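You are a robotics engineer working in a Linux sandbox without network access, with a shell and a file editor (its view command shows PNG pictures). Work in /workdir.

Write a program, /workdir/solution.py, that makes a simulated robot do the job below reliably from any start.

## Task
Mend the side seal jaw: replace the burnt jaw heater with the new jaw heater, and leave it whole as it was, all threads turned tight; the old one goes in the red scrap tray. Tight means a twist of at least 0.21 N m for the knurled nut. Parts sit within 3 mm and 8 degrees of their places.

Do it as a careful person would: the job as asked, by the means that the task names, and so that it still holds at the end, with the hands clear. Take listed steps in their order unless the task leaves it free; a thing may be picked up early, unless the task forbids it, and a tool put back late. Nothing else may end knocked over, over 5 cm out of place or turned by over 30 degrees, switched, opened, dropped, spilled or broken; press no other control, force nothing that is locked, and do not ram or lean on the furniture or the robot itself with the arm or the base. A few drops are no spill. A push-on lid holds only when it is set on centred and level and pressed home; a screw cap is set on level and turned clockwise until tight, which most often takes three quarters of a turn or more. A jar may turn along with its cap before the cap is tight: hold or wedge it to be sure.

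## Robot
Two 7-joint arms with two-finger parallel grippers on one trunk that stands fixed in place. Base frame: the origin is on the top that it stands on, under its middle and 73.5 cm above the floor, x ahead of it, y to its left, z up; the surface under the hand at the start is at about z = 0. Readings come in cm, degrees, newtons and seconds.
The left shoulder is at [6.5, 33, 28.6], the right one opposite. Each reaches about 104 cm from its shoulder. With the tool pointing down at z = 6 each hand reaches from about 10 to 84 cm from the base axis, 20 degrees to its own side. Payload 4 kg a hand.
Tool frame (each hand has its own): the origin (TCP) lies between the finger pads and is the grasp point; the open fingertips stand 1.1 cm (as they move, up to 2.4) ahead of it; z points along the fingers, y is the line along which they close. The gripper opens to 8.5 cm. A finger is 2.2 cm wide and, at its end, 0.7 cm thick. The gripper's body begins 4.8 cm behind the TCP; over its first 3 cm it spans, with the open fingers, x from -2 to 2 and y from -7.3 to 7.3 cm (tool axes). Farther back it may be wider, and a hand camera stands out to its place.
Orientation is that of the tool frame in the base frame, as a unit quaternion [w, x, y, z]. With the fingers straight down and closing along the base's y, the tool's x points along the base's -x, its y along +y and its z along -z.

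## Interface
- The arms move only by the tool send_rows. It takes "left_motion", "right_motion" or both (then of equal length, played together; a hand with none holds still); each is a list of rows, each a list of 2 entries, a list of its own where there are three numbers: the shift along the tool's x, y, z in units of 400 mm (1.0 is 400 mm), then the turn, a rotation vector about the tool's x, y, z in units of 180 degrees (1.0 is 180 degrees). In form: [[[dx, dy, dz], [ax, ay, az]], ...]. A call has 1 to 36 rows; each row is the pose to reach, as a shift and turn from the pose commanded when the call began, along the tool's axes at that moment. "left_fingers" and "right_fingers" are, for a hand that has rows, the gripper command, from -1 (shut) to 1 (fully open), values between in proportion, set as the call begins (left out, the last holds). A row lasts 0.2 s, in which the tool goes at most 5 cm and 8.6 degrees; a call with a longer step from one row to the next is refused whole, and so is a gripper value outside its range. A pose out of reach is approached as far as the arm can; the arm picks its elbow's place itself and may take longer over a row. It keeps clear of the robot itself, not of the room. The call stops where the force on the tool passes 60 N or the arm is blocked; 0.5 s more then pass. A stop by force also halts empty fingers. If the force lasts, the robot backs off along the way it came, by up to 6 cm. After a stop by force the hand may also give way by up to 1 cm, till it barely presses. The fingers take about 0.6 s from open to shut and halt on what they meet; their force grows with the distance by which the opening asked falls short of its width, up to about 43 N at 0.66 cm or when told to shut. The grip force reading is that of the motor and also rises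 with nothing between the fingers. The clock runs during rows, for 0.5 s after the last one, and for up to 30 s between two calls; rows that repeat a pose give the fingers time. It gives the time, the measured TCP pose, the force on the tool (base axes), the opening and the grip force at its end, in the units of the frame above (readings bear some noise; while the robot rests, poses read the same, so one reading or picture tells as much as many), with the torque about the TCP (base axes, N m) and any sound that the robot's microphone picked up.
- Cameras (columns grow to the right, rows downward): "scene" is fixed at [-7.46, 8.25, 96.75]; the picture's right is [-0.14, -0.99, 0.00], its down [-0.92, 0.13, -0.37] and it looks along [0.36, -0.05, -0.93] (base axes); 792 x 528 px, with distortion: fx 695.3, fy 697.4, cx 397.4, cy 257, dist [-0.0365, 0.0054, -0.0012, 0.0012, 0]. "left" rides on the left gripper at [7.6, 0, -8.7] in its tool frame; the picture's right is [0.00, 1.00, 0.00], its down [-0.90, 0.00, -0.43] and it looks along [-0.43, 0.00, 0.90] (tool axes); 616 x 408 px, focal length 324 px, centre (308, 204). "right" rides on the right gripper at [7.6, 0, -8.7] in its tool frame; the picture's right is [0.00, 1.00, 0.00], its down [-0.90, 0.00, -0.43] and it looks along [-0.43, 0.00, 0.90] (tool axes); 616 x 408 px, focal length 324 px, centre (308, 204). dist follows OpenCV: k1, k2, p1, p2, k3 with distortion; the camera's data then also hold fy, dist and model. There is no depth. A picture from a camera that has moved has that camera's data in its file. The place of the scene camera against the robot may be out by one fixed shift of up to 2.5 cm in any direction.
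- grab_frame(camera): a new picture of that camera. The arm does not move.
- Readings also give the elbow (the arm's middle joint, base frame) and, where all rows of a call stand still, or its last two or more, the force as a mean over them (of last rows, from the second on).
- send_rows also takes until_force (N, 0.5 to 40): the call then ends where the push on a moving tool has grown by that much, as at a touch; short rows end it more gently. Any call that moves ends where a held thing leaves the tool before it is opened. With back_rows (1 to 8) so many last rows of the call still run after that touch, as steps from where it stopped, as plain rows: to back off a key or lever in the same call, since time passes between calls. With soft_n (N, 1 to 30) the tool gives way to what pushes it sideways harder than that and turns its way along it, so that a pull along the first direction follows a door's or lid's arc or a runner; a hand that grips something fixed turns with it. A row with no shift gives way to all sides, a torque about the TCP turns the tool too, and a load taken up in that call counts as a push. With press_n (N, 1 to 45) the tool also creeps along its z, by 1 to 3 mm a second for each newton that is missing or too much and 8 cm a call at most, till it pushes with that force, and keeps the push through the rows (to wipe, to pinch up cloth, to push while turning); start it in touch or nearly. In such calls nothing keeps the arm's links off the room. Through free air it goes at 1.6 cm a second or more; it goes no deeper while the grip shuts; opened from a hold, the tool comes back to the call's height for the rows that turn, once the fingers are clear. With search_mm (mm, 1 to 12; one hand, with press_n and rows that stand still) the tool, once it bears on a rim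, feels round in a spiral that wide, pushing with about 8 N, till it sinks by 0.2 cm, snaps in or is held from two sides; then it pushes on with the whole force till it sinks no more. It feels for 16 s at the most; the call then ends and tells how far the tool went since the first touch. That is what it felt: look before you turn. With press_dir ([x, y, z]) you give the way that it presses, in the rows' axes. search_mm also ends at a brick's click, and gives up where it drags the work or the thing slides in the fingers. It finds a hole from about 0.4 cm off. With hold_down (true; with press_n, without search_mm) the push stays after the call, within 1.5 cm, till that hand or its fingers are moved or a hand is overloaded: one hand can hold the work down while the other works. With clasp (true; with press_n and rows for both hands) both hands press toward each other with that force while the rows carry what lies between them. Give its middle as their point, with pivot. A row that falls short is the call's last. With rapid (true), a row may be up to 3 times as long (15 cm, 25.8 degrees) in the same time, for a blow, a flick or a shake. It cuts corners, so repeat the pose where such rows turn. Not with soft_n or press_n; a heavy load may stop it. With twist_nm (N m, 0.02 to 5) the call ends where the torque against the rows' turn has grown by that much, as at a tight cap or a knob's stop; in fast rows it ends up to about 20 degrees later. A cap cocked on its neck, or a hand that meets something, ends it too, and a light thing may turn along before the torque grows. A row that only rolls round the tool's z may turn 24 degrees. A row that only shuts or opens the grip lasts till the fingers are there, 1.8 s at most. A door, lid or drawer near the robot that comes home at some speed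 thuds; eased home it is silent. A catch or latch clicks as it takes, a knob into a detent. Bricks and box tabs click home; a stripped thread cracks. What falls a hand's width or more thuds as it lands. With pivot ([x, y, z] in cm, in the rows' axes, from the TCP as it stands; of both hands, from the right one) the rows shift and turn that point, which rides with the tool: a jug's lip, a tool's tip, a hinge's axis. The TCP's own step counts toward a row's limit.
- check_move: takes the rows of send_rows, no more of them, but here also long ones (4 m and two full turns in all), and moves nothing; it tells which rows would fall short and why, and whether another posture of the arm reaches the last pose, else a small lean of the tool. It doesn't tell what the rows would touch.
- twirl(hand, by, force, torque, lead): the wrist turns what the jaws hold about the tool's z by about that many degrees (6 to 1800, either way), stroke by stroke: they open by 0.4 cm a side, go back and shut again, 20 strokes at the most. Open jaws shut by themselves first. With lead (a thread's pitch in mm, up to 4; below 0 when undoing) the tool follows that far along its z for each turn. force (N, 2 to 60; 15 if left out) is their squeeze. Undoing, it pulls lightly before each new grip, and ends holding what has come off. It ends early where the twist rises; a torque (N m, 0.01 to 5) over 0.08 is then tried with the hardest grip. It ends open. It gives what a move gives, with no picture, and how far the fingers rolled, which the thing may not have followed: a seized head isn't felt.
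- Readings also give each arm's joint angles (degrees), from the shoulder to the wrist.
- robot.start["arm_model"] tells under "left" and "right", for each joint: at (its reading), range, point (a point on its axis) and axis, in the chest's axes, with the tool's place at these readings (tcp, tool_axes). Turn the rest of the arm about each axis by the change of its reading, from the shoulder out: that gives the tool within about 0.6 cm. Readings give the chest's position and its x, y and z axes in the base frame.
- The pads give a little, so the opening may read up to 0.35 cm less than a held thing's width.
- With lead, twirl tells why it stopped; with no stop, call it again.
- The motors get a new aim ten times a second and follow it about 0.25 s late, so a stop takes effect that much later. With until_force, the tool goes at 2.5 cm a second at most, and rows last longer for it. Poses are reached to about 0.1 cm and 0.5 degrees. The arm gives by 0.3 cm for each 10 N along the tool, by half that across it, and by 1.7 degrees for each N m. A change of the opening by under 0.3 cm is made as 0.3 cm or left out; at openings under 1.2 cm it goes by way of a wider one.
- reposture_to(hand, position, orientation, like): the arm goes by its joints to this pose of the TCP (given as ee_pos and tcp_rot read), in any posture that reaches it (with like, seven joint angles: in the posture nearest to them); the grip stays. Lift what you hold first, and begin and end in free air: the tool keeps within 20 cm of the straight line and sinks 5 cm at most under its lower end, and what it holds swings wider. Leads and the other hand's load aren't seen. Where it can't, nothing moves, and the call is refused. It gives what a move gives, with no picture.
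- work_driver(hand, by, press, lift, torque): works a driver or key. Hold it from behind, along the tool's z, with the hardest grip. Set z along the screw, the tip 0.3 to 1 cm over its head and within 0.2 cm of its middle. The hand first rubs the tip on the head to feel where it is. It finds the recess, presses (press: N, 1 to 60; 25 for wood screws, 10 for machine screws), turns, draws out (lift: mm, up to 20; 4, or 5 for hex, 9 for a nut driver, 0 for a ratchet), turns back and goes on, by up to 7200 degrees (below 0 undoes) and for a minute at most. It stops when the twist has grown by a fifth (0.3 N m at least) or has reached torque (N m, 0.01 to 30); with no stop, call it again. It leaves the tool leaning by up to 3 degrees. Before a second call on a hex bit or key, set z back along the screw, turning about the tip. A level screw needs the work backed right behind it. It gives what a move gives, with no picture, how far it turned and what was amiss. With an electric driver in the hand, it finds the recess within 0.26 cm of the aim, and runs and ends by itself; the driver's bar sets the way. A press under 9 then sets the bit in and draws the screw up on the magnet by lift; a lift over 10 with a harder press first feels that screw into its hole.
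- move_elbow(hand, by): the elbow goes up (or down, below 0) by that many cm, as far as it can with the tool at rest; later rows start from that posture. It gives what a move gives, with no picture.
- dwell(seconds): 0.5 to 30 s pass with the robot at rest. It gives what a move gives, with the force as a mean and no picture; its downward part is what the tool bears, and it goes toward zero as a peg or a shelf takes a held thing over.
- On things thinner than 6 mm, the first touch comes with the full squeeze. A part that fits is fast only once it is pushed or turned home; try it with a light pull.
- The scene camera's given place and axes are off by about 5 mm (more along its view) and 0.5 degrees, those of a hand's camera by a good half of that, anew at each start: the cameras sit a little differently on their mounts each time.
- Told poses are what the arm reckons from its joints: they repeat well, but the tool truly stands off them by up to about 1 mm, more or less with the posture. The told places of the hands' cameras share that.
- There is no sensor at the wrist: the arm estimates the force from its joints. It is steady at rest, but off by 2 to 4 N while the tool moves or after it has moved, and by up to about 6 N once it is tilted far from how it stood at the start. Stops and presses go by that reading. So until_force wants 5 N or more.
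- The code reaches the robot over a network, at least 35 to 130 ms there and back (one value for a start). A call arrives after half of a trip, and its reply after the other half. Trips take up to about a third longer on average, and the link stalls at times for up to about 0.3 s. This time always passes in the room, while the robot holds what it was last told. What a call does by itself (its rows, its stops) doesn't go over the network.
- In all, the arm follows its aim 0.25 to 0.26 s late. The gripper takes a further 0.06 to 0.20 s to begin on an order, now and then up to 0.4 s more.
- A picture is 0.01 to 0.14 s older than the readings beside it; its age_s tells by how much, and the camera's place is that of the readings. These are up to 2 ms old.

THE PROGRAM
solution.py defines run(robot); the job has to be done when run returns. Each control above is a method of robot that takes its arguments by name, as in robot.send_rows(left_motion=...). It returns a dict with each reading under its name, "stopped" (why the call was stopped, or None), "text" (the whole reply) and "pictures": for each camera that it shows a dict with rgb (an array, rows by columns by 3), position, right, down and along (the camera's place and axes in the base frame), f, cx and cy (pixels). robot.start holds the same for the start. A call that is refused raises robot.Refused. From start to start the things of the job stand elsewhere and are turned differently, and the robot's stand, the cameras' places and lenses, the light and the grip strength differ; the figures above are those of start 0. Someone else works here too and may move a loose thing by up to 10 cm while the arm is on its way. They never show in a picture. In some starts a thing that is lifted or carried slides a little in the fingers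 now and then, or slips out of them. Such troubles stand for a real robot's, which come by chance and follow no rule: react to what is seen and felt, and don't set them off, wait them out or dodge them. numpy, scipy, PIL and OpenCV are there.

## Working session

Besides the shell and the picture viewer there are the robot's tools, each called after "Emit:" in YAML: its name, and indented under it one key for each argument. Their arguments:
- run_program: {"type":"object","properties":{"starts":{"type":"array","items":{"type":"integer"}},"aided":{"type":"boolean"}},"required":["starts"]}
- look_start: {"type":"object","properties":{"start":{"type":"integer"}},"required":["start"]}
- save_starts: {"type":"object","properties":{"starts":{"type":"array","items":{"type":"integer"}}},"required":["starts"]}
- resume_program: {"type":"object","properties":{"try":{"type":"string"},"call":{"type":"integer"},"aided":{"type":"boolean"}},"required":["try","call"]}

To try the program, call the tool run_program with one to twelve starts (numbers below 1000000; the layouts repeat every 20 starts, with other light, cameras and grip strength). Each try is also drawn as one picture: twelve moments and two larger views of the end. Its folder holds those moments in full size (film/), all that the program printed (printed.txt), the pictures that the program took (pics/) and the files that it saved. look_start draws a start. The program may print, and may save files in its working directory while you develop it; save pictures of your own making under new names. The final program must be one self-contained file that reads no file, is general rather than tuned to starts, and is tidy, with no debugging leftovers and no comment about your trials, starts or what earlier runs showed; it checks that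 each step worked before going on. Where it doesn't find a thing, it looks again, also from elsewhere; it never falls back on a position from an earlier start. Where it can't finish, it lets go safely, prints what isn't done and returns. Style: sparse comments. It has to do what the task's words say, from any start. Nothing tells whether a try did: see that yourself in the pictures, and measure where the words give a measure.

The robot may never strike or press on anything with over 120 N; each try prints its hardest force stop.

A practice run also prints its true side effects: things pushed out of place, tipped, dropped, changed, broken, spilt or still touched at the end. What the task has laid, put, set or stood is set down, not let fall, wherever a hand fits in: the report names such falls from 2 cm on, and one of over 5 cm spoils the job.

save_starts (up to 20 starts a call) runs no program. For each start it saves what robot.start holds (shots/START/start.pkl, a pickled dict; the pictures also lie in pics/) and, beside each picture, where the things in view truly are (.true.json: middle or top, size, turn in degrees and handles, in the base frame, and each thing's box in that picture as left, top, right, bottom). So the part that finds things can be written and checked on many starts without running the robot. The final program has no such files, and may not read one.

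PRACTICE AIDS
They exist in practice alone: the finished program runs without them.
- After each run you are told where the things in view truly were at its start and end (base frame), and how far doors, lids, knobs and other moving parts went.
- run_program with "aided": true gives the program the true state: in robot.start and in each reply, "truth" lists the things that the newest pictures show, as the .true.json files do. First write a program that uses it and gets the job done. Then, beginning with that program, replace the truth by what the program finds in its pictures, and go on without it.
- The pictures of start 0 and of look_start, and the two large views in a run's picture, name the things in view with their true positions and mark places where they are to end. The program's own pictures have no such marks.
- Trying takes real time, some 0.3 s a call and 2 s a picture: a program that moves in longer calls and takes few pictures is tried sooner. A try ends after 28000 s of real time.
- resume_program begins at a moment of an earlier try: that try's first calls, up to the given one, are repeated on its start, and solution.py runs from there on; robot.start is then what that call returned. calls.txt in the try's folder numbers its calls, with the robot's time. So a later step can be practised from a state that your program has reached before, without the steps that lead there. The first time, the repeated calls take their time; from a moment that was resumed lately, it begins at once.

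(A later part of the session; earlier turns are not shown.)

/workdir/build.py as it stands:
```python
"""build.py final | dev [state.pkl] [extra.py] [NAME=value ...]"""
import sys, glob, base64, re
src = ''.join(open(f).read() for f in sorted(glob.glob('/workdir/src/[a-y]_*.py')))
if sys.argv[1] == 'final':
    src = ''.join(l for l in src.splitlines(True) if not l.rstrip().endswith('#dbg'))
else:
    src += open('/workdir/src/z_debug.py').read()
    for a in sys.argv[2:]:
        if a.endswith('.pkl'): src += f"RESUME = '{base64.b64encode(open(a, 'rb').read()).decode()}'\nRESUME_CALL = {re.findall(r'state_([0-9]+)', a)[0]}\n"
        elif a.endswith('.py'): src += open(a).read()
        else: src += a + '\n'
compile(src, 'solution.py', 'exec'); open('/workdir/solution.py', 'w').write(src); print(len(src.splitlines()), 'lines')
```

```bash
cd /workdir && grep -c OOPS runs/038_start132/log.txt; grep -v "send_rows\|grab_frame" runs/038_start132/log.txt | cut -c1-170 | tail -22; python3 build.py final && cp solution.py old/solution_final_5.py && rm -rf old/src_038 && cp -r src old/src_038 && python3 -m pyflakes solution.py; grep -n "dbg\|note(\|globals()\|open(" solution.py; cat src/a_geometry.py src/b_shapes.py
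```

```text
0
STEP fit the heat guard call 278 t 591.7
candidate heat guard [37.66, 11.73, 1.4] u [-0.0, 0.0, 1.0] score 0.52 sup 0.74 err [-0.24, 0.13, -0.7] tilt 21 dyaw 0.6 BIG
examine heat guard [37.69, 11.75, 1.4] u [-0.0, 0.0, 1.0] score 0.56 sup 0.59 err [-0.21, 0.15, -0.7] tilt 21 dyaw 0.6 BIG
leaning heat guard [37.96, 11.59, 2.03] u [-0.32, 0.14, 0.94] score 0.86 sup 0.91 err [0.06, -0.01, -0.07] tilt 21 dyaw 0.5
seen 113 True heat guard [37.96, 11.59, 2.03] u [-0.32, 0.14, 0.94] score 0.86  err [0.06, -0.01, -0.07] tilt 21 dyaw 0.5
examine heat guard [37.95, 11.6, 2.03] u [-0.32, 0.14, 0.94] score 0.86 sup 0.91 err [0.05, 0.0, -0.07] tilt 21 dyaw 0.5
leaning heat guard [37.94, 11.6, 2.04] u [-0.32, 0.14, 0.94] score 0.87 sup 0.90 err [0.04, 0.0, -0.06] tilt 21 dyaw 0.5
seen 109 True heat guard [37.94, 11.6, 2.04] u [-0.32, 0.14, 0.94] score 0.87  err [0.04, 0.0, -0.06] tilt 21 dyaw 0.5
shows heat guard 0.91 heat guard [37.94, 11.54, 2.04] u [-0.32, 0.14, 0.94] score 0.87 sup 0.91 err [0.04, -0.06, -0.06] tilt 21 dyaw 0.5
hold heat guard [34.01, 19.81, 4.78] u [-0.31, 0.13, 0.94] score 0.71 sup 0.58 err [0.11, 0.01, -0.22] tilt 17 dyaw 0.4
examine heat guard [33.37, 20.04, 1.4] u [-0.0, 0.0, 1.0] score 0.93 sup 0.93 err [0.07, 0.04, -0.0] tilt 0 dyaw 0.6
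leaning heat guard [33.36, 20.04, 1.33] u [0.0, -0.0, 1.0] score 0.93 sup 0.94 err [0.06, 0.04, -0.07] tilt 0 dyaw 0.6
seen 110 True heat guard [33.37, 20.04, 1.4] u [-0.0, 0.0, 1.0] score 0.93  err [0.07, 0.04, -0.0] tilt 0 dyaw 0.6
shows heat guard 0.88 heat guard [33.34, 20.02, 1.4] u [0.0, 0.0, 1.0] score 0.90 sup 0.88 err [0.04, 0.02, -0.0] tilt 0 dyaw 0.6
hold heat guard [42.25, 4.04, 15.25] u [-0.0, -0.0, 1.0] score 0.84 sup 0.85 err [0.05, -0.06, -0.05] tilt 0 dyaw 0.1
sight jaw [42.26, 3.92, -0.0] u [-0.0, -0.0, 1.0] score 0.93 sup 0.91 err [0.16, -0.08, 0.0] tilt 0 dyaw -0.3
hold heat guard [42.29, 3.92, 13.16] u [0.0, -0.0, 1.0] score 0.76 sup 0.79 err [0.09, 0.02, -0.04] tilt 0 dyaw 0.6
insert False True 1.66 heat guard [42.27, 3.92, 13.16] u [0.0, -0.0, 1.0] score 0.00  err [0.07, 0.02, -0.04] tilt 0 dyaw 0.6
hold heat guard [42.25, 4.0, 11.47] u [0.01, 0.0, 1.0] score 0.69 sup 0.71 err [0.05, -0.0, -0.13] tilt 0 dyaw -0.6
insert True True -0.03 heat guard [42.23, 4.0, 11.47] u [0.01, 0.0, 1.0] score 0.00  err [0.03, 0.0, -0.13] tilt 0 dyaw -0.6
sight jaw [42.26, 4.0, -0.0] u [-0.0, -0.0, 1.0] score 0.81 sup 0.76 err [0.16, -0.0, 0.0] tilt 0 dyaw -0.9
heights heat guard False -0.01 [[-0.01, 0.81], [-0.01, 0.81], [1.13, 0.51]] jaw [42.26, 4.0, -0.0] u [-0.0, -0.0, 1.0] score 0.00  err [0.16, -0.0, 0.0] tilt 0 dyaw -0.9
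1536 lines
"""Replaces the burnt heater of the side seal jaw.

Everything is found by fitting models of the parts to the hand cameras' pictures. Lengths are in cm, angles in degrees.
"""
import contextlib
import copy
import functools
import itertools

import cv2
import numpy as np
from scipy.ndimage import maximum_filter1d
from scipy.spatial.transform import Rotation as Rot

UP = np.array([0., 0., 1.])
STILL = [[0., 0., 0.], [0., 0., 0.]]
PINCH = 1.75  # how far ahead of the TCP the fingertips take a part


class Failed(Exception):
    """A step did not work; the step above it may try again."""


class GiveUp(Exception):
    """The job cannot be finished."""


# ---------------------------------------------------------------- geometry

def wrap(deg, period=360.):
    return (deg + period / 2) % period - period / 2


def ramp(x, a, b):
    return np.clip((x - a) / (b - a), 0, 1)


def turn(axis, deg):
    return Rot.from_euler(axis, deg, degrees=True).as_matrix()


def heading(deg):
    return np.array([np.cos(np.radians(deg)), np.sin(np.radians(deg)), 0.])


def bearing(v):
    return float(np.degrees(np.arctan2(v[1], v[0])))


def at_height(p, z):
    return np.array([p[0], p[1], z], float)


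def apart(a, b):
    """Distance in plan."""
    return np.linalg.norm((np.asarray(a) - b)[..., :2], axis=-1)


def kept_off(p, centre, radius):
    return p + heading(bearing(p - centre)) * max(0, radius - apart(p, centre))


def disc(centre, radius, step):
    k = np.arange(-radius, radius + step / 2, step)
    grid = np.stack(np.meshgrid(k, k, [0.]), -1).reshape(-1, 3)
    return at_height(centre, 0) + grid[apart(grid, 0) <= radius]


class Pose:
    def __init__(self, p=(0, 0, 0), R=np.eye(3)):
        self.p, self.R = np.array(p, float), np.array(R, float)

    def __mul__(self, other):
        return Pose(self.p + self.R @ other.p, self.R @ other.R)

    def inverse(self):
        return Pose(-self.R.T @ self.p, self.R.T)

    def apply(self, points):
        return points @ self.R.T + self.p

    def nudged(self, d):
        """Shifted and turned (in radians) along its own axes."""
        return self * Pose(d[:3], Rot.from_rotvec(d[3:]).as_matrix())

    def raised(self, z):
        return Pose(self.p + z * UP, self.R)

    def angle_to(self, other):
        return float(np.degrees(Rot.from_matrix(self.R.T @ other.R).magnitude()))


def flat(p, yaw):
    return Pose(p, turn('z', yaw))


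def down(p, yaw, pitch=0.):
    """A tool pose: fingers down, camera looking toward yaw; a positive pitch swings the fingers that way."""
    return Pose(p, turn('z', yaw) @ turn('y', 180 - pitch))


def yaw_pitch(tool):
    yaw = bearing(tool.R[:, 1]) - 90
    return yaw, float(np.degrees(np.arctan2(tool.R[:, 2] @ heading(yaw), -tool.R[2, 2])))


# ---------------------------------------------------------------- shapes: lists of upright convex prisms (outline, bottom, top, tint)

def block(length, width, z0, z1, tint=None, x=0., y=0.):
    return [(np.array([[1, 1], [-1, 1], [-1, -1], [1, -1]]) * [length / 2, width / 2] + [x, y], z0, z1, tint)]


def rod(diameter, z0, z1, tint=None, x=0.):
    a = np.linspace(0, 2 * np.pi, 28, endpoint=False)
    return [(np.stack([np.cos(a), np.sin(a)], 1) * diameter / 2 + [x, 0], z0, z1, tint)]


def rounded(length, width, z0, z1, tint, radius):
    a = np.radians([90 * k + d for k in range(4) for d in (0, 30, 60, 90)])
    centres = np.repeat(block(length - 2 * radius, width - 2 * radius, z0, z1)[0][0], 4, axis=0)
    return [(centres + radius * np.stack([np.cos(a), np.sin(a)], 1), z0, z1, tint)]


def holes(diameter, z0, z1, xs=(0,)):
    """The two mouths of holes that run from z0 up to z1."""
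    return [prism for x in xs for prism in rod(diameter, z1, z1 + 0.005, 'hole', x) + rod(diameter, z0, z0 - 0.005, 'hole', x)]


def moved(shape, x, z):
    return [(outline + [x, 0], z0 + z, z1 + z, tint) for outline, z0, z1, tint in shape]


def corners(prism):
    outline, z0, z1, _ = prism
    return np.vstack([np.c_[outline, np.full(len(outline), z)] for z in (z0, z1)])


def heater_shape(shaft, head):
    return rod(1.2, -4.3, 1.8, shaft) + rod(1.59, 1.8, 3.64, head) + rod(0.39, 3.64, 4.33, shaft)


STUD, BORE, SOCKETS = 4.59, 2.1, (-6.75, 2.25, 6.75)
NUT = rod(2.7, -0.37, 0.8, 'steel') + rod(1.62, -0.8, -0.37, 'steel') + holes(0.66, -0.8, 0.8)
BAR = block(11.36, 2.8, -0.8, 0.8, 'brown') + holes(0.73, -0.8, 0.8, (STUD, -STUD)) + holes(0.84, -0.8, 0.8, (BORE, -BORE))
GUARD = (block(12.4, 4.2, 1.14, 1.4, 'yellow') + holes(0.8, 1.14, 1.4, (STUD, -STUD))
         + block(12.4, 0.26, -1.4, 1.14, 'yellow', y=1.97) + block(12.4, 0.26, -1.4, 1.14, 'yellow', y=-1.97))
JAW = (block(15.86, 9.8, 0, 1.2, 'white') + block(11.2, 3.55, 1.2, 9, 'yellow') + rod(1.17, 9, 10.88, 'green')
       + [prism for x in (STUD, -STUD) for prism in rod(1.37, 9, 10.95, 'steel', x) + rod(0.54, 10.95, 14.3, 'steel', x)])
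JAW_SOLID = block(16, 10, 0, 1.4) + JAW[1:]
HOLDER = block(18, 5, 0, 3.3, 'white') + holes(1.35, 0, 3.3, SOCKETS) + holes(0.75, 0, 3.3, (-2.25,))
TRAY = rounded(18.1, 12.6, 4.6, 5, 'red', 1.8) + rounded(16.2, 10.7, 5, 5.005, 'hole', 1) + rounded(17, 11.5, 0, 4.6, 'red', 1.3)
TRAY_WALLS = block(17, 11.5, 0, 0.4) + [prism for s in (1, -1) for thick, top in ((1.5, 3), (0.9, 5)) for prism in
                                        block(18.1, thick, 0, top, y=s * (12.6 - thick) / 2) + block(thick, 12.6, 0, top, x=s * (18.1 - thick) / 2)]


def finger_reach(gap):
    return float(np.interp(gap, [2.8, 4.2, 6.4, 8.5], [2.38, 2.22, 1.8, 1.1]))


def hand_outline(gap):
    """What the hand covers in its own camera's picture."""
    tip, shape = finger_reach(gap), block(4, 15, -7, -5.3)
    for s in (1, -1):
        shape += block(2.3, 1.4, -6, tip + 0.1, y=s * (gap / 2 + 0.65)) + block(3, 2, -6, tip - 3.3, y=s * (gap / 2 + 1.1))
        shape += block(2.6, 6, -6, tip - 4, y=s * (gap / 2 + 3.3))
    return shape


def hand_points(gap):
    """Points all over the fingers, the gripper, its camera and the wrist, in the tool frame."""
    tip, side = finger_reach(gap), gap / 2
    boxes = [(-1.1, 1.1, side, side + 0.75, tip - 3.7, tip), (-1.1, 1.1, -side - 0.75, -side, tip - 3.7, tip),
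             (-1.8, 1.8, -side - 3, side + 3, -4.8, tip - 3.7), (-2, 2, -7.3, 7.3, -10, -4.8),
             (4, 10.2, -2.6, 2.6, -12.5, -7.4), (-4, 4, -4, 4, -15, -7.8), (-4.7, 4.7, -4.7, 4.7, -34, -15)]
    grids = [np.meshgrid(*[np.linspace(a, b, int((b - a) / 2) + 2) for a, b in np.reshape(box, (3, 2))]) for box in boxes]
    return np.vstack([np.stack(grid, -1).reshape(-1, 3) for grid in grids])


class Model:
    """Points along the edges of a shape, each with the two faces that meet there."""

    def __init__(self, shape):
        self.shape, self.planes, rows = shape, [], []
        for index, (outline, z0, z1, tint) in enumerate(shape):
            feet = np.c_[outline, np.zeros(len(outline))]
            sides = np.roll(feet, -1, 0) - feet
            normals = np.cross(sides, UP) / np.linalg.norm(sides, axis=1)[:, None]
            if tint != 'hole':
                self.planes.append((np.vstack([normals, UP, -UP]), np.r_[(normals * feet).sum(1), z1, -z0]))
            for k, (foot, side, normal) in enumerate(zip(feet, sides, normals)):
                if tint == 'hole':
                    edges = [(foot + z1 * UP, side, *[np.sign(z1 - z0) * UP] * 2)]
                else:
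                    edges = [(foot + z1 * UP, side, normal, UP), (foot + z0 * UP, side, normal, -UP),
                             (foot + z0 * UP, (z1 - z0) * UP, normal, normals[k - 1])]
                for start, span, a, b in edges:
                    length = np.linalg.norm(span)
                    n = int(length / 0.3 + 0.987)
                    along = (np.arange(n)[:, None] + 0.5) / n
                    rows.append(np.c_[start + along * span, np.tile(np.r_[span / length, a, b, length / n, index], (n, 1))])
        rows = np.vstack(rows)
        p, a, b = rows[:, :3], rows[:, 6:9] * 0.02, rows[:, 9:12] * 0.02
        flush = (self.contains(p + a - b) | self.contains(p - a + b)) & ~self.contains(p + a + b) & ((a * b).sum(1) < 1e-4)
        rows = rows[~flush]
        self.points, self.tangents, self.faces = rows[:, :3], rows[:, 3:6], (rows[:, 6:9], rows[:, 9:12])
        self.length, self.owner = rows[:, 12], rows[:, 13].astype(int)
        self.tints = np.array([prism[3] for prism in shape])[self.owner]
        self.crease = ((self.faces[0] * self.faces[1]).sum(1) < 0.7) | (self.tints == 'hole')

    def prisms(self, tint):
        return [prism for prism in self.shape if prism[3] == tint]

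    def contains(self, points):
        return np.any([(points @ normals.T < offsets).all(1) for normals, offsets in self.planes], 0)

    def hides(self, points, eye):
        """Which of the points the shape hides from the eye; all in the shape's own frame."""
        hidden, rays = np.zeros(len(points), bool), eye - points
        for normals, offsets in self.planes:
            inside, rate = offsets - 0.03 - points @ normals.T, rays @ normals.T
            t = inside / np.where(np.abs(rate) < 1e-9, 1e-9, rate)
            hidden |= np.where(rate < 0, t, 0).max(1) < np.where(rate < 0, 1, t).min(1)
        return hidden

    def in_sight(self, eye):
        a, b = (((eye - self.points) * face).sum(1) > 0 for face in self.faces)
        index = np.flatnonzero((a ^ b) | (a & b & self.crease))
        return index[~self.hides(self.points[index], eye)]

    def probes(self, eye, depth, count=120):
        """Pairs of points just inside and outside the edges that may form the outline, and their tints."""
        index = np.union1d(self.in_sight(eye), np.flatnonzero(self.crease))
        index = index[self.tints[index] != 'hole']
        length = np.cumsum(self.length[index])
        index = index[np.searchsorted(length, (np.arange(count) + 0.5) / count * length[-1])]
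        out = self.faces[0][index] + self.faces[1][index]
        out *= depth / np.linalg.norm(out, axis=1)[:, None]
        return self.points[index] - out, self.points[index] + out, self.tints[index]
python3.13: No module named pyflakes
```

```bash
cd /workdir && cat src/c_vision.py; cat dev/chk.py
```

```text
# ---------------------------------------------------------------- vision

ON_TABLE = (1, 1, 0.001, 0.01, 0.01, 5)
ANYHOW = (1, 1, 0.7, 6, 6, 6)
SLIDING = (0.1, 0.05, 0.5, 0.01, 0.01, 0.01)
SWINGING = (0.4, 0.05, 0.5, 0.01, 5, 0.01)


def sample(image, uv, border=0.):
    if uv.shape[1] > 30000:
        return np.hstack([sample(image, part, border) for part in np.array_split(uv, 2, axis=1)])
    return cv2.remap(image, uv.astype(np.float32), None, cv2.INTER_LINEAR, borderMode=cv2.BORDER_CONSTANT, borderValue=border)


def grown(mask, by):
    return cv2.dilate(mask, cv2.getStructuringElement(cv2.MORPH_ELLIPSE, (2 * by + 1, 2 * by + 1)))


class View:
    """A picture from a hand camera, sorted into colours, with the hand masked out."""

    def __init__(self, picture, tool, gap, mount):
        rgb = np.ascontiguousarray(picture['rgb'])
        self.f, self.centre = picture['f'], np.array([picture['cx'], picture['cy']]) - 0.5
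        if picture.get('dist') is not None:
            ideal = np.array([[self.f, 0, self.centre[0]], [0, self.f, self.centre[1]], [0, 0, 1]])
            real = ideal.copy()
            real[1, 1] = picture.get('fy', self.f)
            rgb = cv2.undistort(rgb, real, np.array(picture['dist']), None, ideal)
        self.rgb = cv2.GaussianBlur(rgb.astype(np.float32), (0, 0), 0.8)
        self.slopes = [cv2.Sobel(self.rgb, -1, dx, 1 - dx, scale=1 / 8) for dx in (1, 0)]
        self.told = Pose(picture['position'], np.array([picture[k] for k in ('right', 'down', 'along')]).T)
        self.camera = self.told * mount
        self.clear = 1 - self.outline(hand_outline(gap), tool)
        self.blockers, self.explained = [], np.zeros_like(self.clear)
        self.sort_colours()

    def sort_colours(self):
        r, g, b = np.moveaxis(self.rgb, 2, 0)
        self.light = light = r + g + b + 20
        red, blue = (r - g) / light, (b - g) / light
        bluish = (blue - red > 0.04) & (blue > 0.015) & (self.clear > 0)
        usual = [np.median(c[bluish]) for c in (blue - red, blue, light)] if bluish.any() else (0.1, 0.06, 400)
        table = ramp(np.minimum((blue - red) / usual[0], blue / usual[1]), 0.3, 0.6)
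        around = cv2.blur(light * table, (41, 41)) / (cv2.blur(table, (41, 41)) + 1e-3)
        self.thing = thing = 1 - table * ramp(np.abs(np.log((np.abs(around) + 30) / (light + 30))), 0.4, 0.2)
        tints = dict(yellow=ramp(-blue - 0.5 * red, 0, 0.05) * ramp(red, -0.08, -0.03), red=ramp(red, 0.12, 0.22),
                     brown=ramp(red + 0.6 * blue, 0.02, 0.05) * ramp(red, 0.3, 0.2), green=ramp(-red, 0.08, 0.15) * thing)
        tints['steel'] = thing * (1 - np.max(list(tints.values()), 0))
        tints['white'] = tints['steel'] * ramp(light / usual[2], 0.8, 1.2)
        tints['dark'] = thing * ramp(light / usual[2], 0.8, 0.5) * (1 - tints['red'])
        self.tints = tints

    def shade(self, tint):
        return (self.thing * (1 + self.tints[tint]) / 2).astype(np.float32)

    def despite(self, known, held=None):
        """A copy in which known things (model, solid, pose) hide what is behind them, and their edges and colours count for nothing.

        A held part is in front of them all.
        """
        view, expected = copy.copy(self), np.zeros_like(self.thing)
        view.blockers, view.explained = [(solid, pose.inverse()) for _, solid, pose in known], np.zeros_like(self.clear)
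        for model, _, pose in known:
            index = model.in_sight(pose.inverse().apply(self.camera.p))
            half = model.tangents[index] * model.length[index, None] / 2
            ends = np.stack([self.pixels(pose.apply(model.points[index] + s * half)) for s in (1, -1)], 1)
            cv2.polylines(view.explained, np.round(ends).astype(np.int32), False, 1, 3)
            for tint in set(model.tints) - {'hole'}:
                expected = np.maximum(expected, grown(self.outline(model.prisms(tint), pose), 2) * self.tints[tint])
        if held:
            covered = grown(self.outline(held.shape, held.pose), 2) > 0
            view.explained[covered] = expected[covered] = 0
        busy = (np.linalg.norm(np.concatenate(self.slopes, 2), axis=2) > 7) & (grown(view.explained, 2) == 0)
        busy = cv2.morphologyEx(busy.astype(np.uint8), cv2.MORPH_CLOSE, np.ones((17, 17), np.uint8))
        view.thing = self.thing * (1 - np.maximum(expected, view.explained) * (1 - busy))
        return view

    def hidden(self, points):
        return np.any([np.zeros(len(points), bool)] + [solid.hides(back.apply(points), back.apply(self.camera.p)) for solid, back in self.blockers], 0)

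    def pixels(self, points):
        q = self.camera.inverse().apply(points)
        return q[..., :2] / np.maximum(q[..., 2:], 0.5) * self.f + self.centre

    def outline(self, shape, pose):
        mask = np.zeros(self.rgb.shape[:2], np.uint8)
        for prism in shape:
            cv2.fillConvexPoly(mask, cv2.convexHull(np.round(self.pixels(pose.apply(corners(prism)))).astype(np.int32)), 1)
        return mask

    def hide(self, shape, pose):
        self.clear &= 1 - grown(self.outline(shape, pose), 2)

    def edges(self, model, pose, reach):
        """For each edge point in sight: its offset in pixels to the best edge near it, and how that offset changes with the pose."""
        index = model.in_sight(pose.inverse().apply(self.camera.p))
        seen_from = self.camera.inverse() * pose
        q = seen_from.apply(model.points[index])
        uv = q[:, :2] / np.maximum(q[:, 2:], 0.5) * self.f + self.centre
        h, w = self.clear.shape
        ok = (q[:, 2] > 2) & (np.abs(uv - [w / 2, h / 2]) < [w / 2 - 4, h / 2 - 4]).all(1)
        pixel = tuple(np.round(uv[ok, ::-1]).astype(int).T)
        ok[ok] = (self.clear[pixel] > self.explained[pixel]) & ~self.hidden(pose.apply(model.points[index[ok]]))
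        index, q, uv = index[ok], q[ok], uv[ok]
        if len(index) == 0:
            return None
        t = model.tangents[index] @ seen_from.R.T
        t = t[:, :2] - q[:, :2] / q[:, 2:] * t[:, 2:]
        size = np.linalg.norm(t, axis=1)
        t /= size[:, None] + 1e-9
        n = t[:, ::-1] * [1, -1]
        steps = np.arange(-reach - 1, reach + 1.1, 0.5)
        gx, gy = (sample(g, uv[:, None] + steps[:, None] * n[:, None]) for g in self.slopes)
        across, along = (np.linalg.norm(gx * d[:, None, None, 0] + gy * d[:, None, None, 1], axis=2) for d in (n, t))
        middle = across[:, 1:-1]
        peak = (middle >= across[:, :-2]) & (middle > across[:, 2:]) & (middle > 2 * along[:, 1:-1]) & (middle > 4)
        worth = peak * np.minimum(middle, 25) ** 0.5 * np.exp(-0.7 * (steps[1:-1] / reach) ** 2)
        k, rows = worth.argmax(1) + 1, np.arange(len(index))
        a, b, c = (across[rows, k + j] for j in (-1, 0, 1))
        offset = np.where(worth.max(1) > 0, steps[k] + 0.25 * (a - c) / np.minimum(a - 2 * b + c, -1e-6), 99.)
        pull = np.c_[n, -(n * q[:, :2]).sum(1) / q[:, 2]] * self.f / q[:, 2:]
        local = pull @ seen_from.R
        weight = np.minimum(model.length[index] * size * self.f / q[:, 2], 6) / 6
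        return dict(index=index, offset=offset, weight=weight, trust=weight * np.minimum(b / 15, 1),
                    uv=uv,  #dbg
                    change=np.c_[local, np.cross(model.points[index], local), -pull, -np.cross(q, pull)])

    def evidence(self, model, pose, owners=None):
        """How much of the model's edges is in sight, and the share of that with an edge on it in the picture."""
        found = self.edges(model, pose, 1.5)
        if found is None:
            return 0., 0.
        weight = found['weight'] if owners is None else found['weight'] * np.isin(model.owner[found['index']], owners)
        return weight.sum(), float((weight * (np.abs(found['offset']) < 1.2)).sum() / (weight.sum() + 2))

    def support(self, model, pose, owners=None):
        return self.evidence(model, pose, owners)[1]

    def contrast(self, model, pose):
        """How much better the model's colours fit inside its silhouette than around it."""
        whole = self.outline(model.shape, pose)
        seen, ring = (whole & self.clear) > 0, (grown(whole, 4) > grown(whole, 1)) & (self.clear > 0)
        inside, around = np.zeros(seen.sum()), np.zeros(ring.sum())
        for tint in set(model.tints) - {'hole'}:
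            part, shade = self.outline(model.prisms(tint), pose), self.shade(tint)
            inside = np.maximum(inside, part[seen] * shade[seen])
            around = np.maximum(around, grown(part, 4)[ring] * shade[ring])
        return float(inside.sum() / (len(inside) + 10) - around.sum() / (len(around) + 10))


def sweep(model, rest, views, places, yaws, step, count=3):
    """The poses, among the rest pose at all places and yaws, whose outline best fits the colours."""
    inner, outer, tints = model.probes(rest.inverse().apply(100 * UP), min(0.9 * step + 0.1, 0.6))
    scores = np.zeros((len(yaws), len(places)))
    for view in views if len(places) else ():
        seen = np.flatnonzero(sample(view.thing * view.clear, view.pixels(places + rest.p)[None])[0] > 0.4)
        seen = seen[~view.hidden(places[seen] + rest.p)]
        for tint in set(tints) if len(seen) else ():
            image = np.where(view.clear, view.shade(tint), np.float32('nan'))
            for row, yaw in zip(scores, yaws):
                pose = flat([0, 0, 0], yaw) * rest
                a, b = (sample(image, view.pixels(places[seen, None] + pose.apply(p[tints == tint])), np.nan) for p in (inner, outer))
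                row[seen] += np.nansum(a - b, axis=1)
    found = []
    while len(found) < count and scores.max(initial=0) > 3:
        j, k = np.unravel_index(scores.argmax(), scores.shape)
        found.append(flat(places[k], yaws[j]) * rest)
        scores[np.ix_(np.abs(wrap(yaws - yaws[j])) < 45, apart(places, places[k]) < 4 * step)] = 0
    return found


def fit(model, pose, views, freedom, reaches=(10, 6, 4, 2, 2), axes=np.eye(3), mount_freedom=(1e-5,) * 6):
    """Moves the pose, and perhaps the camera on its mount, till the model's edges lie on those in the pictures.

    A freedom gives the expected spread of the shifts along and the turns about the axes.
    """
    spread = np.r_[freedom, mount_freedom] * np.tile([1, 1, 1, np.pi / 180, np.pi / 180, np.pi / 180], 2)
    basis = np.eye(12)
    basis[:3, :3] = basis[3:6, 3:6] = axes.T @ pose.R
    prior = basis.T @ np.diag(spread ** -2) @ basis
    total, start, cameras = np.zeros(12), pose, [view.camera for view in views]
    for reach in reaches:
        found = [e for e in (view.edges(model, pose, reach) for view in views) if e]
        if not found:
            break
        J, offset, trust = (np.concatenate([e[key] for e in found]) for key in ('change', 'offset', 'trust'))
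        step = np.zeros(12)
        for scale in (1.5, 1, 0.7, 0.5, 0.5):
            w = trust * np.maximum(1 - ((offset - J @ step) / (scale * reach + 0.3)) ** 2, 0) ** 2 * (offset < 90)
            step = np.linalg.solve(J.T @ (J * w[:, None]) + prior, J.T @ (w * offset) - prior @ total)
        total += step
        pose = start.nudged(total[:6])
        for view, camera in zip(views, cameras):
            view.camera = camera.nudged(total[6:])
    return pose


def rating(model, pose, views):
    amounts, shares = np.array([view.evidence(model, pose) for view in views]).T
    contrasts = np.array([view.contrast(model, pose) if amount else 0 for view, amount in zip(views, amounts)])
    return float(amounts @ (0.65 * shares + 0.35 * contrasts) / (amounts.sum() + 1e-6))


def best_fit(model, guesses, views, freedom, jump=0., **options):
    """The best of the fits from all guesses, tried again from a jump away; with its rating."""
    best = (None, -1.)
    for _ in range(3):
        before = best[1]
        for guess in guesses:
            pose = fit(model, guess, views, freedom, **options)
            best = max(best, (pose, rating(model, pose, views)), key=lambda found: found[1])
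        if not jump or best[1] < max(before + 0.03, 0.2):
            break
        yaw = bearing(best[0].R[:, 0])
        guesses = [Pose(best[0].p + jump * heading(yaw + d), best[0].R) for d in (0, 90, 180, 270)]
    return best


def leaning_fit(model, pose, views):
    """The best fit at any lean, tried again and again from poses around the best so far."""
    best, rng = best_fit(model, [pose], views, ANYHOW), np.random.default_rng(0)
    for attempt in range(14):
        if best[1] > 0.72 and attempt > 1:
            break
        guesses = [best[0].nudged(rng.normal(size=6) * np.repeat([0.7, 0.35], 3) * spread) for spread in (0.4, 0.4, 0.7, 0.7, 1, 1)]
        best = max(best, best_fit(model, guesses, views, ANYHOW), key=lambda found: found[1])
    return best


"""chk.py RUN: per try, the tray after scrapping, the jaw before and after the swap, and the last picture."""
import sys, glob, json, cv2, numpy as np
rows=[]
for d in sorted(glob.glob(f'/workdir/runs/{sys.argv[1]}_start*'), key=lambda s:int(s.split('start')[-1])):
    P=[]
    for f in sorted(glob.glob(d+'/pics/*.png')):
        if 'scene' in f: continue
        im=cv2.imread(f).astype(int); j=json.load(open(f[:-4]+'.json')); b,g,r=np.moveaxis(im,2,0)
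        red=((r>g*1.7)&(r>b*1.7)&(r>110)); pos=np.array(j['position'])
        c=im[60:260,230:390]; green=((c[...,1]>c[...,2]*1.35)&(c[...,1]>c[...,0]*1.05)).sum(); yellow=((c[...,2]>c[...,0]*1.4)&(c[...,1]>c[...,0]*1.3)).sum()
        P.append(dict(f=f,red=red.sum(),z=pos[2],green=green,yellow=yellow,im=im.astype(np.uint8)))
    n=len(P); tray=max(P[n//3:],key=lambda p:p['red']*(p['z']<27))
    k=P.index(tray) if False else [i for i,p in enumerate(P) if p is tray][0]
    bare=[i for i,p in enumerate(P) if abs(p['z']-28.7)<1.2 and 25<p['green']<500 and p['yellow']>900]
    pick=[P[bare[0]] if bare else P[0], tray, P[[i for i in bare if i>k][0]] if [i for i in bare if i>k] else P[0], P[-1]]
    ims=[p['im'][:340,138:478] if p is not tray else cv2.resize(p['im'],(513,340)) for p in pick]
    row=np.hstack(ims); cv2.putText(row,d.split('/')[-1],(4,20),0,0.7,(255,0,255),2); rows.append(cv2.resize(row,None,fx=0.55,fy=0.55,interpolation=cv2.INTER_AREA))
if len(rows)%2: rows.append(rows[0]*0)
h=len(rows)//2; cv2.imwrite('/tmp/chk.png',np.hstack([np.vstack(rows[:h]),np.vstack(rows[h:])]))
```

Emit:
run_program:
  starts: [410,411,412,413,414,415,416,417,418,419]
  aided: false

```text
start 410: the program ran to its end; ended at 798 s after 337 calls; force stops 0; side effects: none; picture: runs/039_start410/film.png
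truly, at the start (base frame, cm): side seal jaw middle [28.6, 1.2, 7.2], turned -146.0 degrees; jaw heater middle [43.2, -13.8, 5.0], turned -103.0 degrees; terminal bar middle [28.6, 1.2, 11.8], turned -146.0 degrees; heat guard middle [28.6, 1.2, 11.5], turned -146.0 degrees; knurled nut middle [32.4, 3.8, 13.7], turned -146.0 degrees; knurled nut middle [24.8, -1.4, 13.7], turned -146.0 degrees; red scrap tray top [25.5, -22.0, 0.4], turned -90.0 degrees; heater holder middle [41.7, -20.4, 1.7], turned -103.0 degrees; leaflet middle [60.0, 6.6, 13.3], turned -93.0 degrees; scrap tray middle [25.5, -22.0, 2.5], turned -90.0 degrees
truly, at the end (base frame, cm): side seal jaw middle [28.7, 1.3, 7.2], turned -145.0 degrees; jaw heater middle [27.0, 0.1, 7.2], turned -145.0 degrees; terminal bar middle [28.7, 1.4, 11.7], turned -145.0 degrees; heat guard middle [28.8, 1.3, 11.5], turned -145.0 degrees; knurled nut middle [32.5, 3.9, 13.7], turned 127.0 degrees; knurled nut middle [24.9, -1.3, 13.7], turned -63.0 degrees; burnt jaw heater middle [25.5, -23.4, 1.1], turned -90.0 degrees; red scrap tray top [25.5, -22.0, 0.4], turned -90.0 degrees; scrap tray middle [25.5, -22.0, 2.5], turned -90.0 degrees; leaflet middle [60.0, 6.6, 13.3], turned -93.0 degrees; heater holder middle [41.7, -20.4, 1.7], turned -103.0 degrees
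The heater is replaced and both nuts are tight.

start 411: the program ran to its end; ended at 776 s after 333 calls; force stops 0; side effects: none; picture: runs/039_start411/film.png
truly, at the start (base frame, cm): side seal jaw middle [26.7, 13.1, 7.2], turned -129.0 degrees; jaw heater middle [45.6, -13.8, 5.0], turned -101.0 degrees; terminal bar middle [26.7, 13.1, 11.8], turned -129.0 degrees; heat guard middle [26.7, 13.1, 11.5], turned -129.0 degrees; knurled nut middle [29.6, 16.7, 13.7], turned -129.0 degrees; knurled nut middle [23.8, 9.5, 13.7], turned -129.0 degrees; red scrap tray top [25.5, -17.0, 0.4], turned -90.0 degrees; leaflet middle [57.5, 22.4, 13.3], turned -79.0 degrees; heater holder middle [44.3, -20.4, 1.7], turned -101.0 degrees; scrap tray middle [25.5, -17.0, 2.5], turned -90.0 degrees
truly, at the end (base frame, cm): side seal jaw middle [26.7, 13.1, 7.2], turned -128.0 degrees; terminal bar middle [26.7, 13.1, 11.7], turned -128.0 degrees; heat guard middle [26.7, 13.1, 11.5], turned -128.0 degrees; knurled nut middle [29.5, 16.7, 13.7], turned 142.0 degrees; knurled nut middle [23.8, 9.5, 13.7], turned 35.0 degrees; burnt jaw heater middle [25.5, -18.9, 1.1], turned -84.0 degrees; red scrap tray top [25.5, -17.0, 0.4], turned -90.0 degrees; leaflet middle [57.5, 22.4, 13.3], turned -79.0 degrees; scrap tray middle [25.5, -17.0, 2.5], turned -90.0 degrees
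The heater is replaced and both nuts are tight.

start 412: the program ran to its end; ended at 847 s after 350 calls; force stops 0; side effects: none; picture: runs/039_start412/film.png
truly, at the start (base frame, cm): side seal jaw middle [42.2, 4.0, 7.2], turned -106.0 degrees; jaw heater middle [40.2, -14.6, 5.0], turned -68.0 degrees; jaw heater middle [41.6, 2.0, 7.2], turned -106.0 degrees; terminal bar middle [42.2, 4.0, 11.8], turned -106.0 degrees; heat guard middle [42.2, 4.0, 11.5], turned -106.0 degrees; knurled nut middle [43.5, 8.4, 13.7], turned -106.0 degrees; knurled nut middle [40.9, -0.4, 13.7], turned -106.0 degrees; burnt jaw heater middle [42.8, 6.0, 7.2], turned -106.0 degrees; red scrap tray top [22.7, -6.9, 0.4], turned 47.0 degrees; heater holder middle [42.7, -20.8, 1.7], turned -68.0 degrees; leaflet middle [60.5, 9.6, 13.3], turned -90.0 degrees; scrap tray middle [22.7, -6.9, 2.5], turned 47.0 degrees
truly, at the end (base frame, cm): side seal jaw middle [42.1, 4.0, 7.2], turned -106.0 degrees; jaw heater middle [42.7, 5.9, 7.2], turned -119.0 degrees; jaw heater middle [41.6, 1.9, 7.2], turned -106.0 degrees; terminal bar middle [42.1, 3.9, 11.7], turned -106.0 degrees; heat guard middle [42.1, 3.9, 11.5], turned -106.0 degrees; knurled nut middle [43.4, 8.4, 13.7], turned -111.0 degrees; knurled nut middle [40.8, -0.4, 13.7], turned -127.0 degrees; leaflet middle [60.5, 9.6, 13.3], turned -90.0 degrees; scrap tray middle [22.7, -6.9, 2.5], turned 47.0 degrees; heater holder middle [42.7, -20.8, 1.7], turned -68.0 degrees
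The heater is replaced and both nuts are tight.

start 413: the program ran to its end; ended at 834 s after 358 calls; force stops 0; side effects: none; picture: runs/039_start413/film.png
truly, at the start (base frame, cm): side seal jaw middle [26.2, 29.3, 7.2], turned -49.0 degrees; jaw heater middle [47.8, -6.7, 5.0], turned -92.0 degrees; terminal bar middle [26.2, 29.3, 11.8], turned -49.0 degrees; heat guard middle [26.2, 29.3, 11.5], turned -49.0 degrees; knurled nut middle [23.2, 32.8, 13.7], turned -49.0 degrees; knurled nut middle [29.2, 25.8, 13.7], turned -49.0 degrees; red scrap tray top [28.1, 2.3, 0.4], turned -91.0 degrees; scrap tray middle [28.1, 2.3, 2.5], turned -91.0 degrees; leaflet middle [62.7, 26.9, 13.3], turned -88.0 degrees; heater holder middle [47.5, -13.5, 1.7], turned -92.0 degrees
truly, at the end (base frame, cm): side seal jaw middle [26.2, 29.3, 7.2], turned -49.0 degrees; jaw heater middle [24.8, 30.8, 7.2], turned -19.0 degrees; terminal bar middle [26.1, 29.2, 11.7], turned -49.0 degrees; heat guard middle [26.1, 29.3, 11.5], turned -48.0 degrees; knurled nut middle [23.2, 32.8, 13.7], turned -104.0 degrees; knurled nut middle [29.2, 25.8, 13.7], turned 120.0 degrees; burnt jaw heater middle [28.1, 4.2, 1.1], turned -25.0 degrees; red scrap tray top [28.1, 2.3, 0.4], turned -91.0 degrees; scrap tray middle [28.1, 2.3, 2.5], turned -91.0 degrees; leaflet middle [62.7, 26.9, 13.3], turned -88.0 degrees
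The heater is replaced and both nuts are tight.

start 414: the program ran to its end; ended at 827 s after 342 calls; force stops 0; side effects: none; picture: runs/039_start414/film.png
truly, at the start (base frame, cm): side seal jaw middle [30.0, 30.4, 7.2], turned -111.0 degrees; jaw heater middle [42.3, -1.4, 5.0], turned -53.0 degrees; terminal bar middle [30.0, 30.4, 11.8], turned -111.0 degrees; heat guard middle [30.0, 30.4, 11.5], turned -111.0 degrees; knurled nut middle [31.7, 34.7, 13.7], turned -111.0 degrees; knurled nut middle [28.4, 26.1, 13.7], turned -111.0 degrees; leaflet middle [53.6, 32.9, 13.3], turned -100.0 degrees; heater holder middle [46.4, -6.8, 1.7], turned -53.0 degrees; scrap tray middle [30.5, -7.0, 2.5], turned -90.0 degrees
truly, at the end (base frame, cm): side seal jaw middle [30.0, 30.4, 7.2], turned -111.0 degrees; terminal bar middle [30.1, 30.4, 11.7], turned -111.0 degrees; heat guard middle [30.0, 30.4, 11.5], turned -111.0 degrees; knurled nut middle [31.7, 34.7, 13.7], turned 75.0 degrees; knurled nut middle [28.4, 26.1, 13.7], turned 72.0 degrees; burnt jaw heater middle [30.5, -4.6, 1.1], turned 21.0 degrees; red scrap tray top [30.5, -7.0, 0.4], turned -90.0 degrees; leaflet middle [53.6, 32.9, 13.3], turned -100.0 degrees
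the second nut is not between the fingers; trying again
The heater is replaced and both nuts are tight.

start 415: the program ran to its end; ended at 825 s after 362 calls; force stops 0; side effects: none; picture: runs/039_start415/film.png
truly, at the start (base frame, cm): side seal jaw middle [33.4, 0.2, 7.2], turned -168.0 degrees; jaw heater middle [47.0, -16.3, 5.0], turned -107.0 degrees; jaw heater middle [31.4, -0.2, 7.2], turned -168.0 degrees; heat probe middle [33.4, 0.2, 7.9], turned -168.0 degrees; terminal bar middle [33.4, 0.2, 11.8], turned -168.0 degrees; heat guard middle [33.4, 0.2, 11.5], turned -168.0 degrees; knurled nut middle [37.9, 1.2, 13.7], turned -168.0 degrees; knurled nut middle [28.9, -0.8, 13.7], turned -168.0 degrees; burnt jaw heater middle [35.5, 0.6, 7.2], turned -168.0 degrees; red scrap tray top [30.5, -27.0, 0.4], turned -90.0 degrees; heater holder middle [45.0, -22.8, 1.7], turned -107.0 degrees; scrap tray middle [30.5, -27.0, 2.5], turned -90.0 degrees; leaflet middle [63.0, -5.0, 13.3], turned -94.0 degrees
truly, at the end (base frame, cm): side seal jaw middle [33.4, 0.2, 7.2], turned -167.0 degrees; jaw heater middle [35.4, 0.6, 7.2], turned -43.0 degrees; jaw heater middle [31.4, -0.3, 7.2], turned -167.0 degrees; heat probe middle [33.4, 0.2, 7.9], turned -167.0 degrees; terminal bar middle [33.5, 0.3, 11.7], turned -167.0 degrees; heat guard middle [33.4, 0.2, 11.5], turned -166.0 degrees; knurled nut middle [37.9, 1.3, 13.7], turned -155.0 degrees; knurled nut middle [28.9, -0.8, 13.7], turned 4.0 degrees; burnt jaw heater middle [30.6, -29.3, 1.1], turned 12.0 degrees; red scrap tray top [30.5, -27.0, 0.4], turned -90.0 degrees; leaflet middle [63.0, -5.0, 13.3], turned -94.0 degrees; heater holder middle [45.0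, -22.8, 1.7], turned -107.0 degrees; scrap tray middle [30.5, -27.0, 2.5], turned -90.0 degrees
the burnt heater slipped out of the fingers; trying again
The heater is replaced and both nuts are tight.

start 416: the program ran to its end; ended at 794 s after 340 calls; force stops 0; side effects: none; picture: runs/039_start416/film.png
truly, at the start (base frame, cm): side seal jaw middle [24.0, 19.0, 7.2], turned -113.0 degrees; jaw heater middle [37.8, 1.9, 5.0], turned -67.0 degrees; terminal bar middle [24.0, 19.0, 11.8], turned -113.0 degrees; heat guard middle [24.0, 19.0, 11.5], turned -113.0 degrees; knurled nut middle [25.8, 23.3, 13.7], turned -113.0 degrees; knurled nut middle [22.2, 14.8, 13.7], turned -113.0 degrees; red scrap tray top [25.5, -12.0, 0.4], turned -90.0 degrees; heater holder middle [40.4, -4.3, 1.7], turned -67.0 degrees; leaflet middle [59.7, 16.9, 13.3], turned -86.0 degrees; scrap tray middle [25.5, -12.0, 2.5], turned -90.0 degrees
truly, at the end (base frame, cm): side seal jaw middle [24.0, 19.0, 7.2], turned -113.0 degrees; jaw heater middle [24.7, 20.9, 7.2], turned -48.0 degrees; jaw heater middle [23.1, 17.1, 7.2], turned -113.0 degrees; terminal bar middle [24.0, 19.0, 11.7], turned -113.0 degrees; heat guard middle [24.0, 19.1, 11.5], turned -113.0 degrees; knurled nut middle [25.8, 23.3, 13.7], turned 49.0 degrees; knurled nut middle [22.2, 14.8, 13.7], turned -22.0 degrees; burnt jaw heater middle [25.4, -13.6, 1.1], turned -49.0 degrees; red scrap tray top [25.5, -12.0, 0.4], turned -90.0 degrees; heater holder middle [40.4, -4.3, 1.7], turned -67.0 degrees; leaflet middle [59.7, 16.9, 13.3], turned -86.0 degrees; scrap tray middle [25.5, -12.0, 2.5], turned -90.0 degrees
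The heater is replaced and both nuts are tight.

start 417: the program ran to its end; ended at 829 s after 334 calls; force stops 0; side effects: none; picture: runs/039_start417/film.png
truly, at the start (base frame, cm): side seal jaw middle [33.4, 11.4, 7.2], turned -117.0 degrees; jaw heater middle [41.8, -17.9, 5.0], turned -84.0 degrees; terminal bar middle [33.4, 11.4, 11.8], turned -117.0 degrees; heat guard middle [33.4, 11.4, 11.5], turned -117.0 degrees; knurled nut middle [35.5, 15.5, 13.7], turned -117.0 degrees; knurled nut middle [31.3, 7.3, 13.7], turned -117.0 degrees; red scrap tray top [29.2, -11.0, 0.4], turned 85.0 degrees; leaflet middle [61.2, -1.4, 13.3], turned -89.0 degrees; scrap tray middle [29.2, -11.0, 2.5], turned 85.0 degrees; heater holder middle [42.6, -24.6, 1.7], turned -84.0 degrees
truly, at the end (base frame, cm): side seal jaw middle [33.2, 11.5, 7.2], turned -117.0 degrees; terminal bar middle [33.2, 11.4, 11.7], turned -117.0 degrees; heat guard middle [33.2, 11.5, 11.5], turned -118.0 degrees; knurled nut middle [35.3, 15.5, 13.7], turned 154.0 degrees; knurled nut middle [31.1, 7.4, 13.7], turned -14.0 degrees; burnt jaw heater middle [28.9, -13.2, 1.1], turned -51.0 degrees; red scrap tray top [29.2, -11.0, 0.4], turned 85.0 degrees; scrap tray middle [29.2, -11.0, 2.5], turned 85.0 degrees; leaflet middle [61.2, -1.4, 13.3], turned -89.0 degrees
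The heater is replaced and both nuts are tight.

start 418: the program ran to its end; ended at 743 s after 332 calls; force stops 0; side effects: none; picture: runs/039_start418/film.png
truly, at the start (base frame, cm): side seal jaw middle [30.6, 30.0, 7.2], turned -47.0 degrees; jaw heater middle [46.7, -1.5, 5.0], turned -93.0 degrees; terminal bar middle [30.6, 30.0, 11.8], turned -47.0 degrees; heat guard middle [30.6, 30.0, 11.5], turned -47.0 degrees; knurled nut middle [27.5, 33.4, 13.7], turned -47.0 degrees; knurled nut middle [33.7, 26.6, 13.7], turned -47.0 degrees; red scrap tray top [33.1, 0.2, 0.4], turned 75.0 degrees; scrap tray middle [33.1, 0.2, 2.5], turned 75.0 degrees; heater holder middle [46.3, -8.2, 1.7], turned -93.0 degrees; leaflet middle [59.8, 24.9, 13.3], turned -84.0 degrees
truly, at the end (base frame, cm): side seal jaw middle [30.6, 29.9, 7.2], turned -47.0 degrees; heat guard middle [30.5, 29.9, 11.5], turned -48.0 degrees; knurled nut middle [27.4, 33.3, 13.7], turned 173.0 degrees; knurled nut middle [33.7, 26.6, 13.7], turned 128.0 degrees; burnt jaw heater middle [33.2, 2.3, 1.1], turned 155.0 degrees; red scrap tray top [33.1, 0.2, 0.4], turned 75.0 degrees; leaflet middle [59.8, 24.9, 13.3], turned -84.0 degrees; scrap tray middle [33.1, 0.2, 2.5], turned 75.0 degrees
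The heater is replaced and both nuts are tight.

start 419: the program ran to its end; ended at 781 s after 334 calls; force stops 0; side effects: none; picture: runs/039_start419/film.png
truly, at the start (base frame, cm): side seal jaw middle [25.5, 3.2, 7.2], turned -45.0 degrees; jaw heater middle [37.5, -12.7, 5.0], turned -97.0 degrees; jaw heater middle [27.0, 1.7, 7.2], turned -45.0 degrees; heat guard middle [25.5, 3.2, 11.5], turned -45.0 degrees; knurled nut middle [22.2, 6.5, 13.7], turned -45.0 degrees; knurled nut middle [28.7, -0.1, 13.7], turned -45.0 degrees; burnt jaw heater middle [24.0, 4.7, 7.2], turned -45.0 degrees; heater holder middle [36.7, -19.4, 1.7], turned -97.0 degrees; leaflet middle [56.4, 24.6, 13.3], turned -102.0 degrees; scrap tray middle [25.5, -17.0, 2.5], turned -90.0 degrees
truly, at the end (base frame, cm): side seal jaw middle [25.7, 3.3, 7.2], turned -46.0 degrees; jaw heater middle [24.2, 4.8, 7.2], turned -87.0 degrees; jaw heater middle [27.1, 1.7, 7.2], turned -46.0 degrees; heat guard middle [25.7, 3.2, 11.5], turned -47.0 degrees; knurled nut middle [22.5, 6.6, 13.7], turned -144.0 degrees; knurled nut middle [28.8, -0.1, 13.7], turned 49.0 degrees; scrap tray middle [25.5, -17.0, 2.5], turned -90.0 degrees; heater holder middle [36.7, -19.4, 1.7], turned -97.0 degrees; leaflet middle [56.4, 24.6, 13.3], turned -102.0 degrees
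The heater is replaced and both nuts are tight.
```

```bash
cd /workdir && python3 dev/chk.py 039 && head -5 runs/039_start415/calls.txt | cut -c1-250; grep -n -i "left the tool" -B6 -A50 runs/039_start415/calls.txt | cut -c1-200 | head -90
```

```text
1 0.8 s send_rows
2 9.3 s reposture_to
3 9.4 s grab_frame
4 13.1 s send_rows
5 22.4 s reposture_to
```

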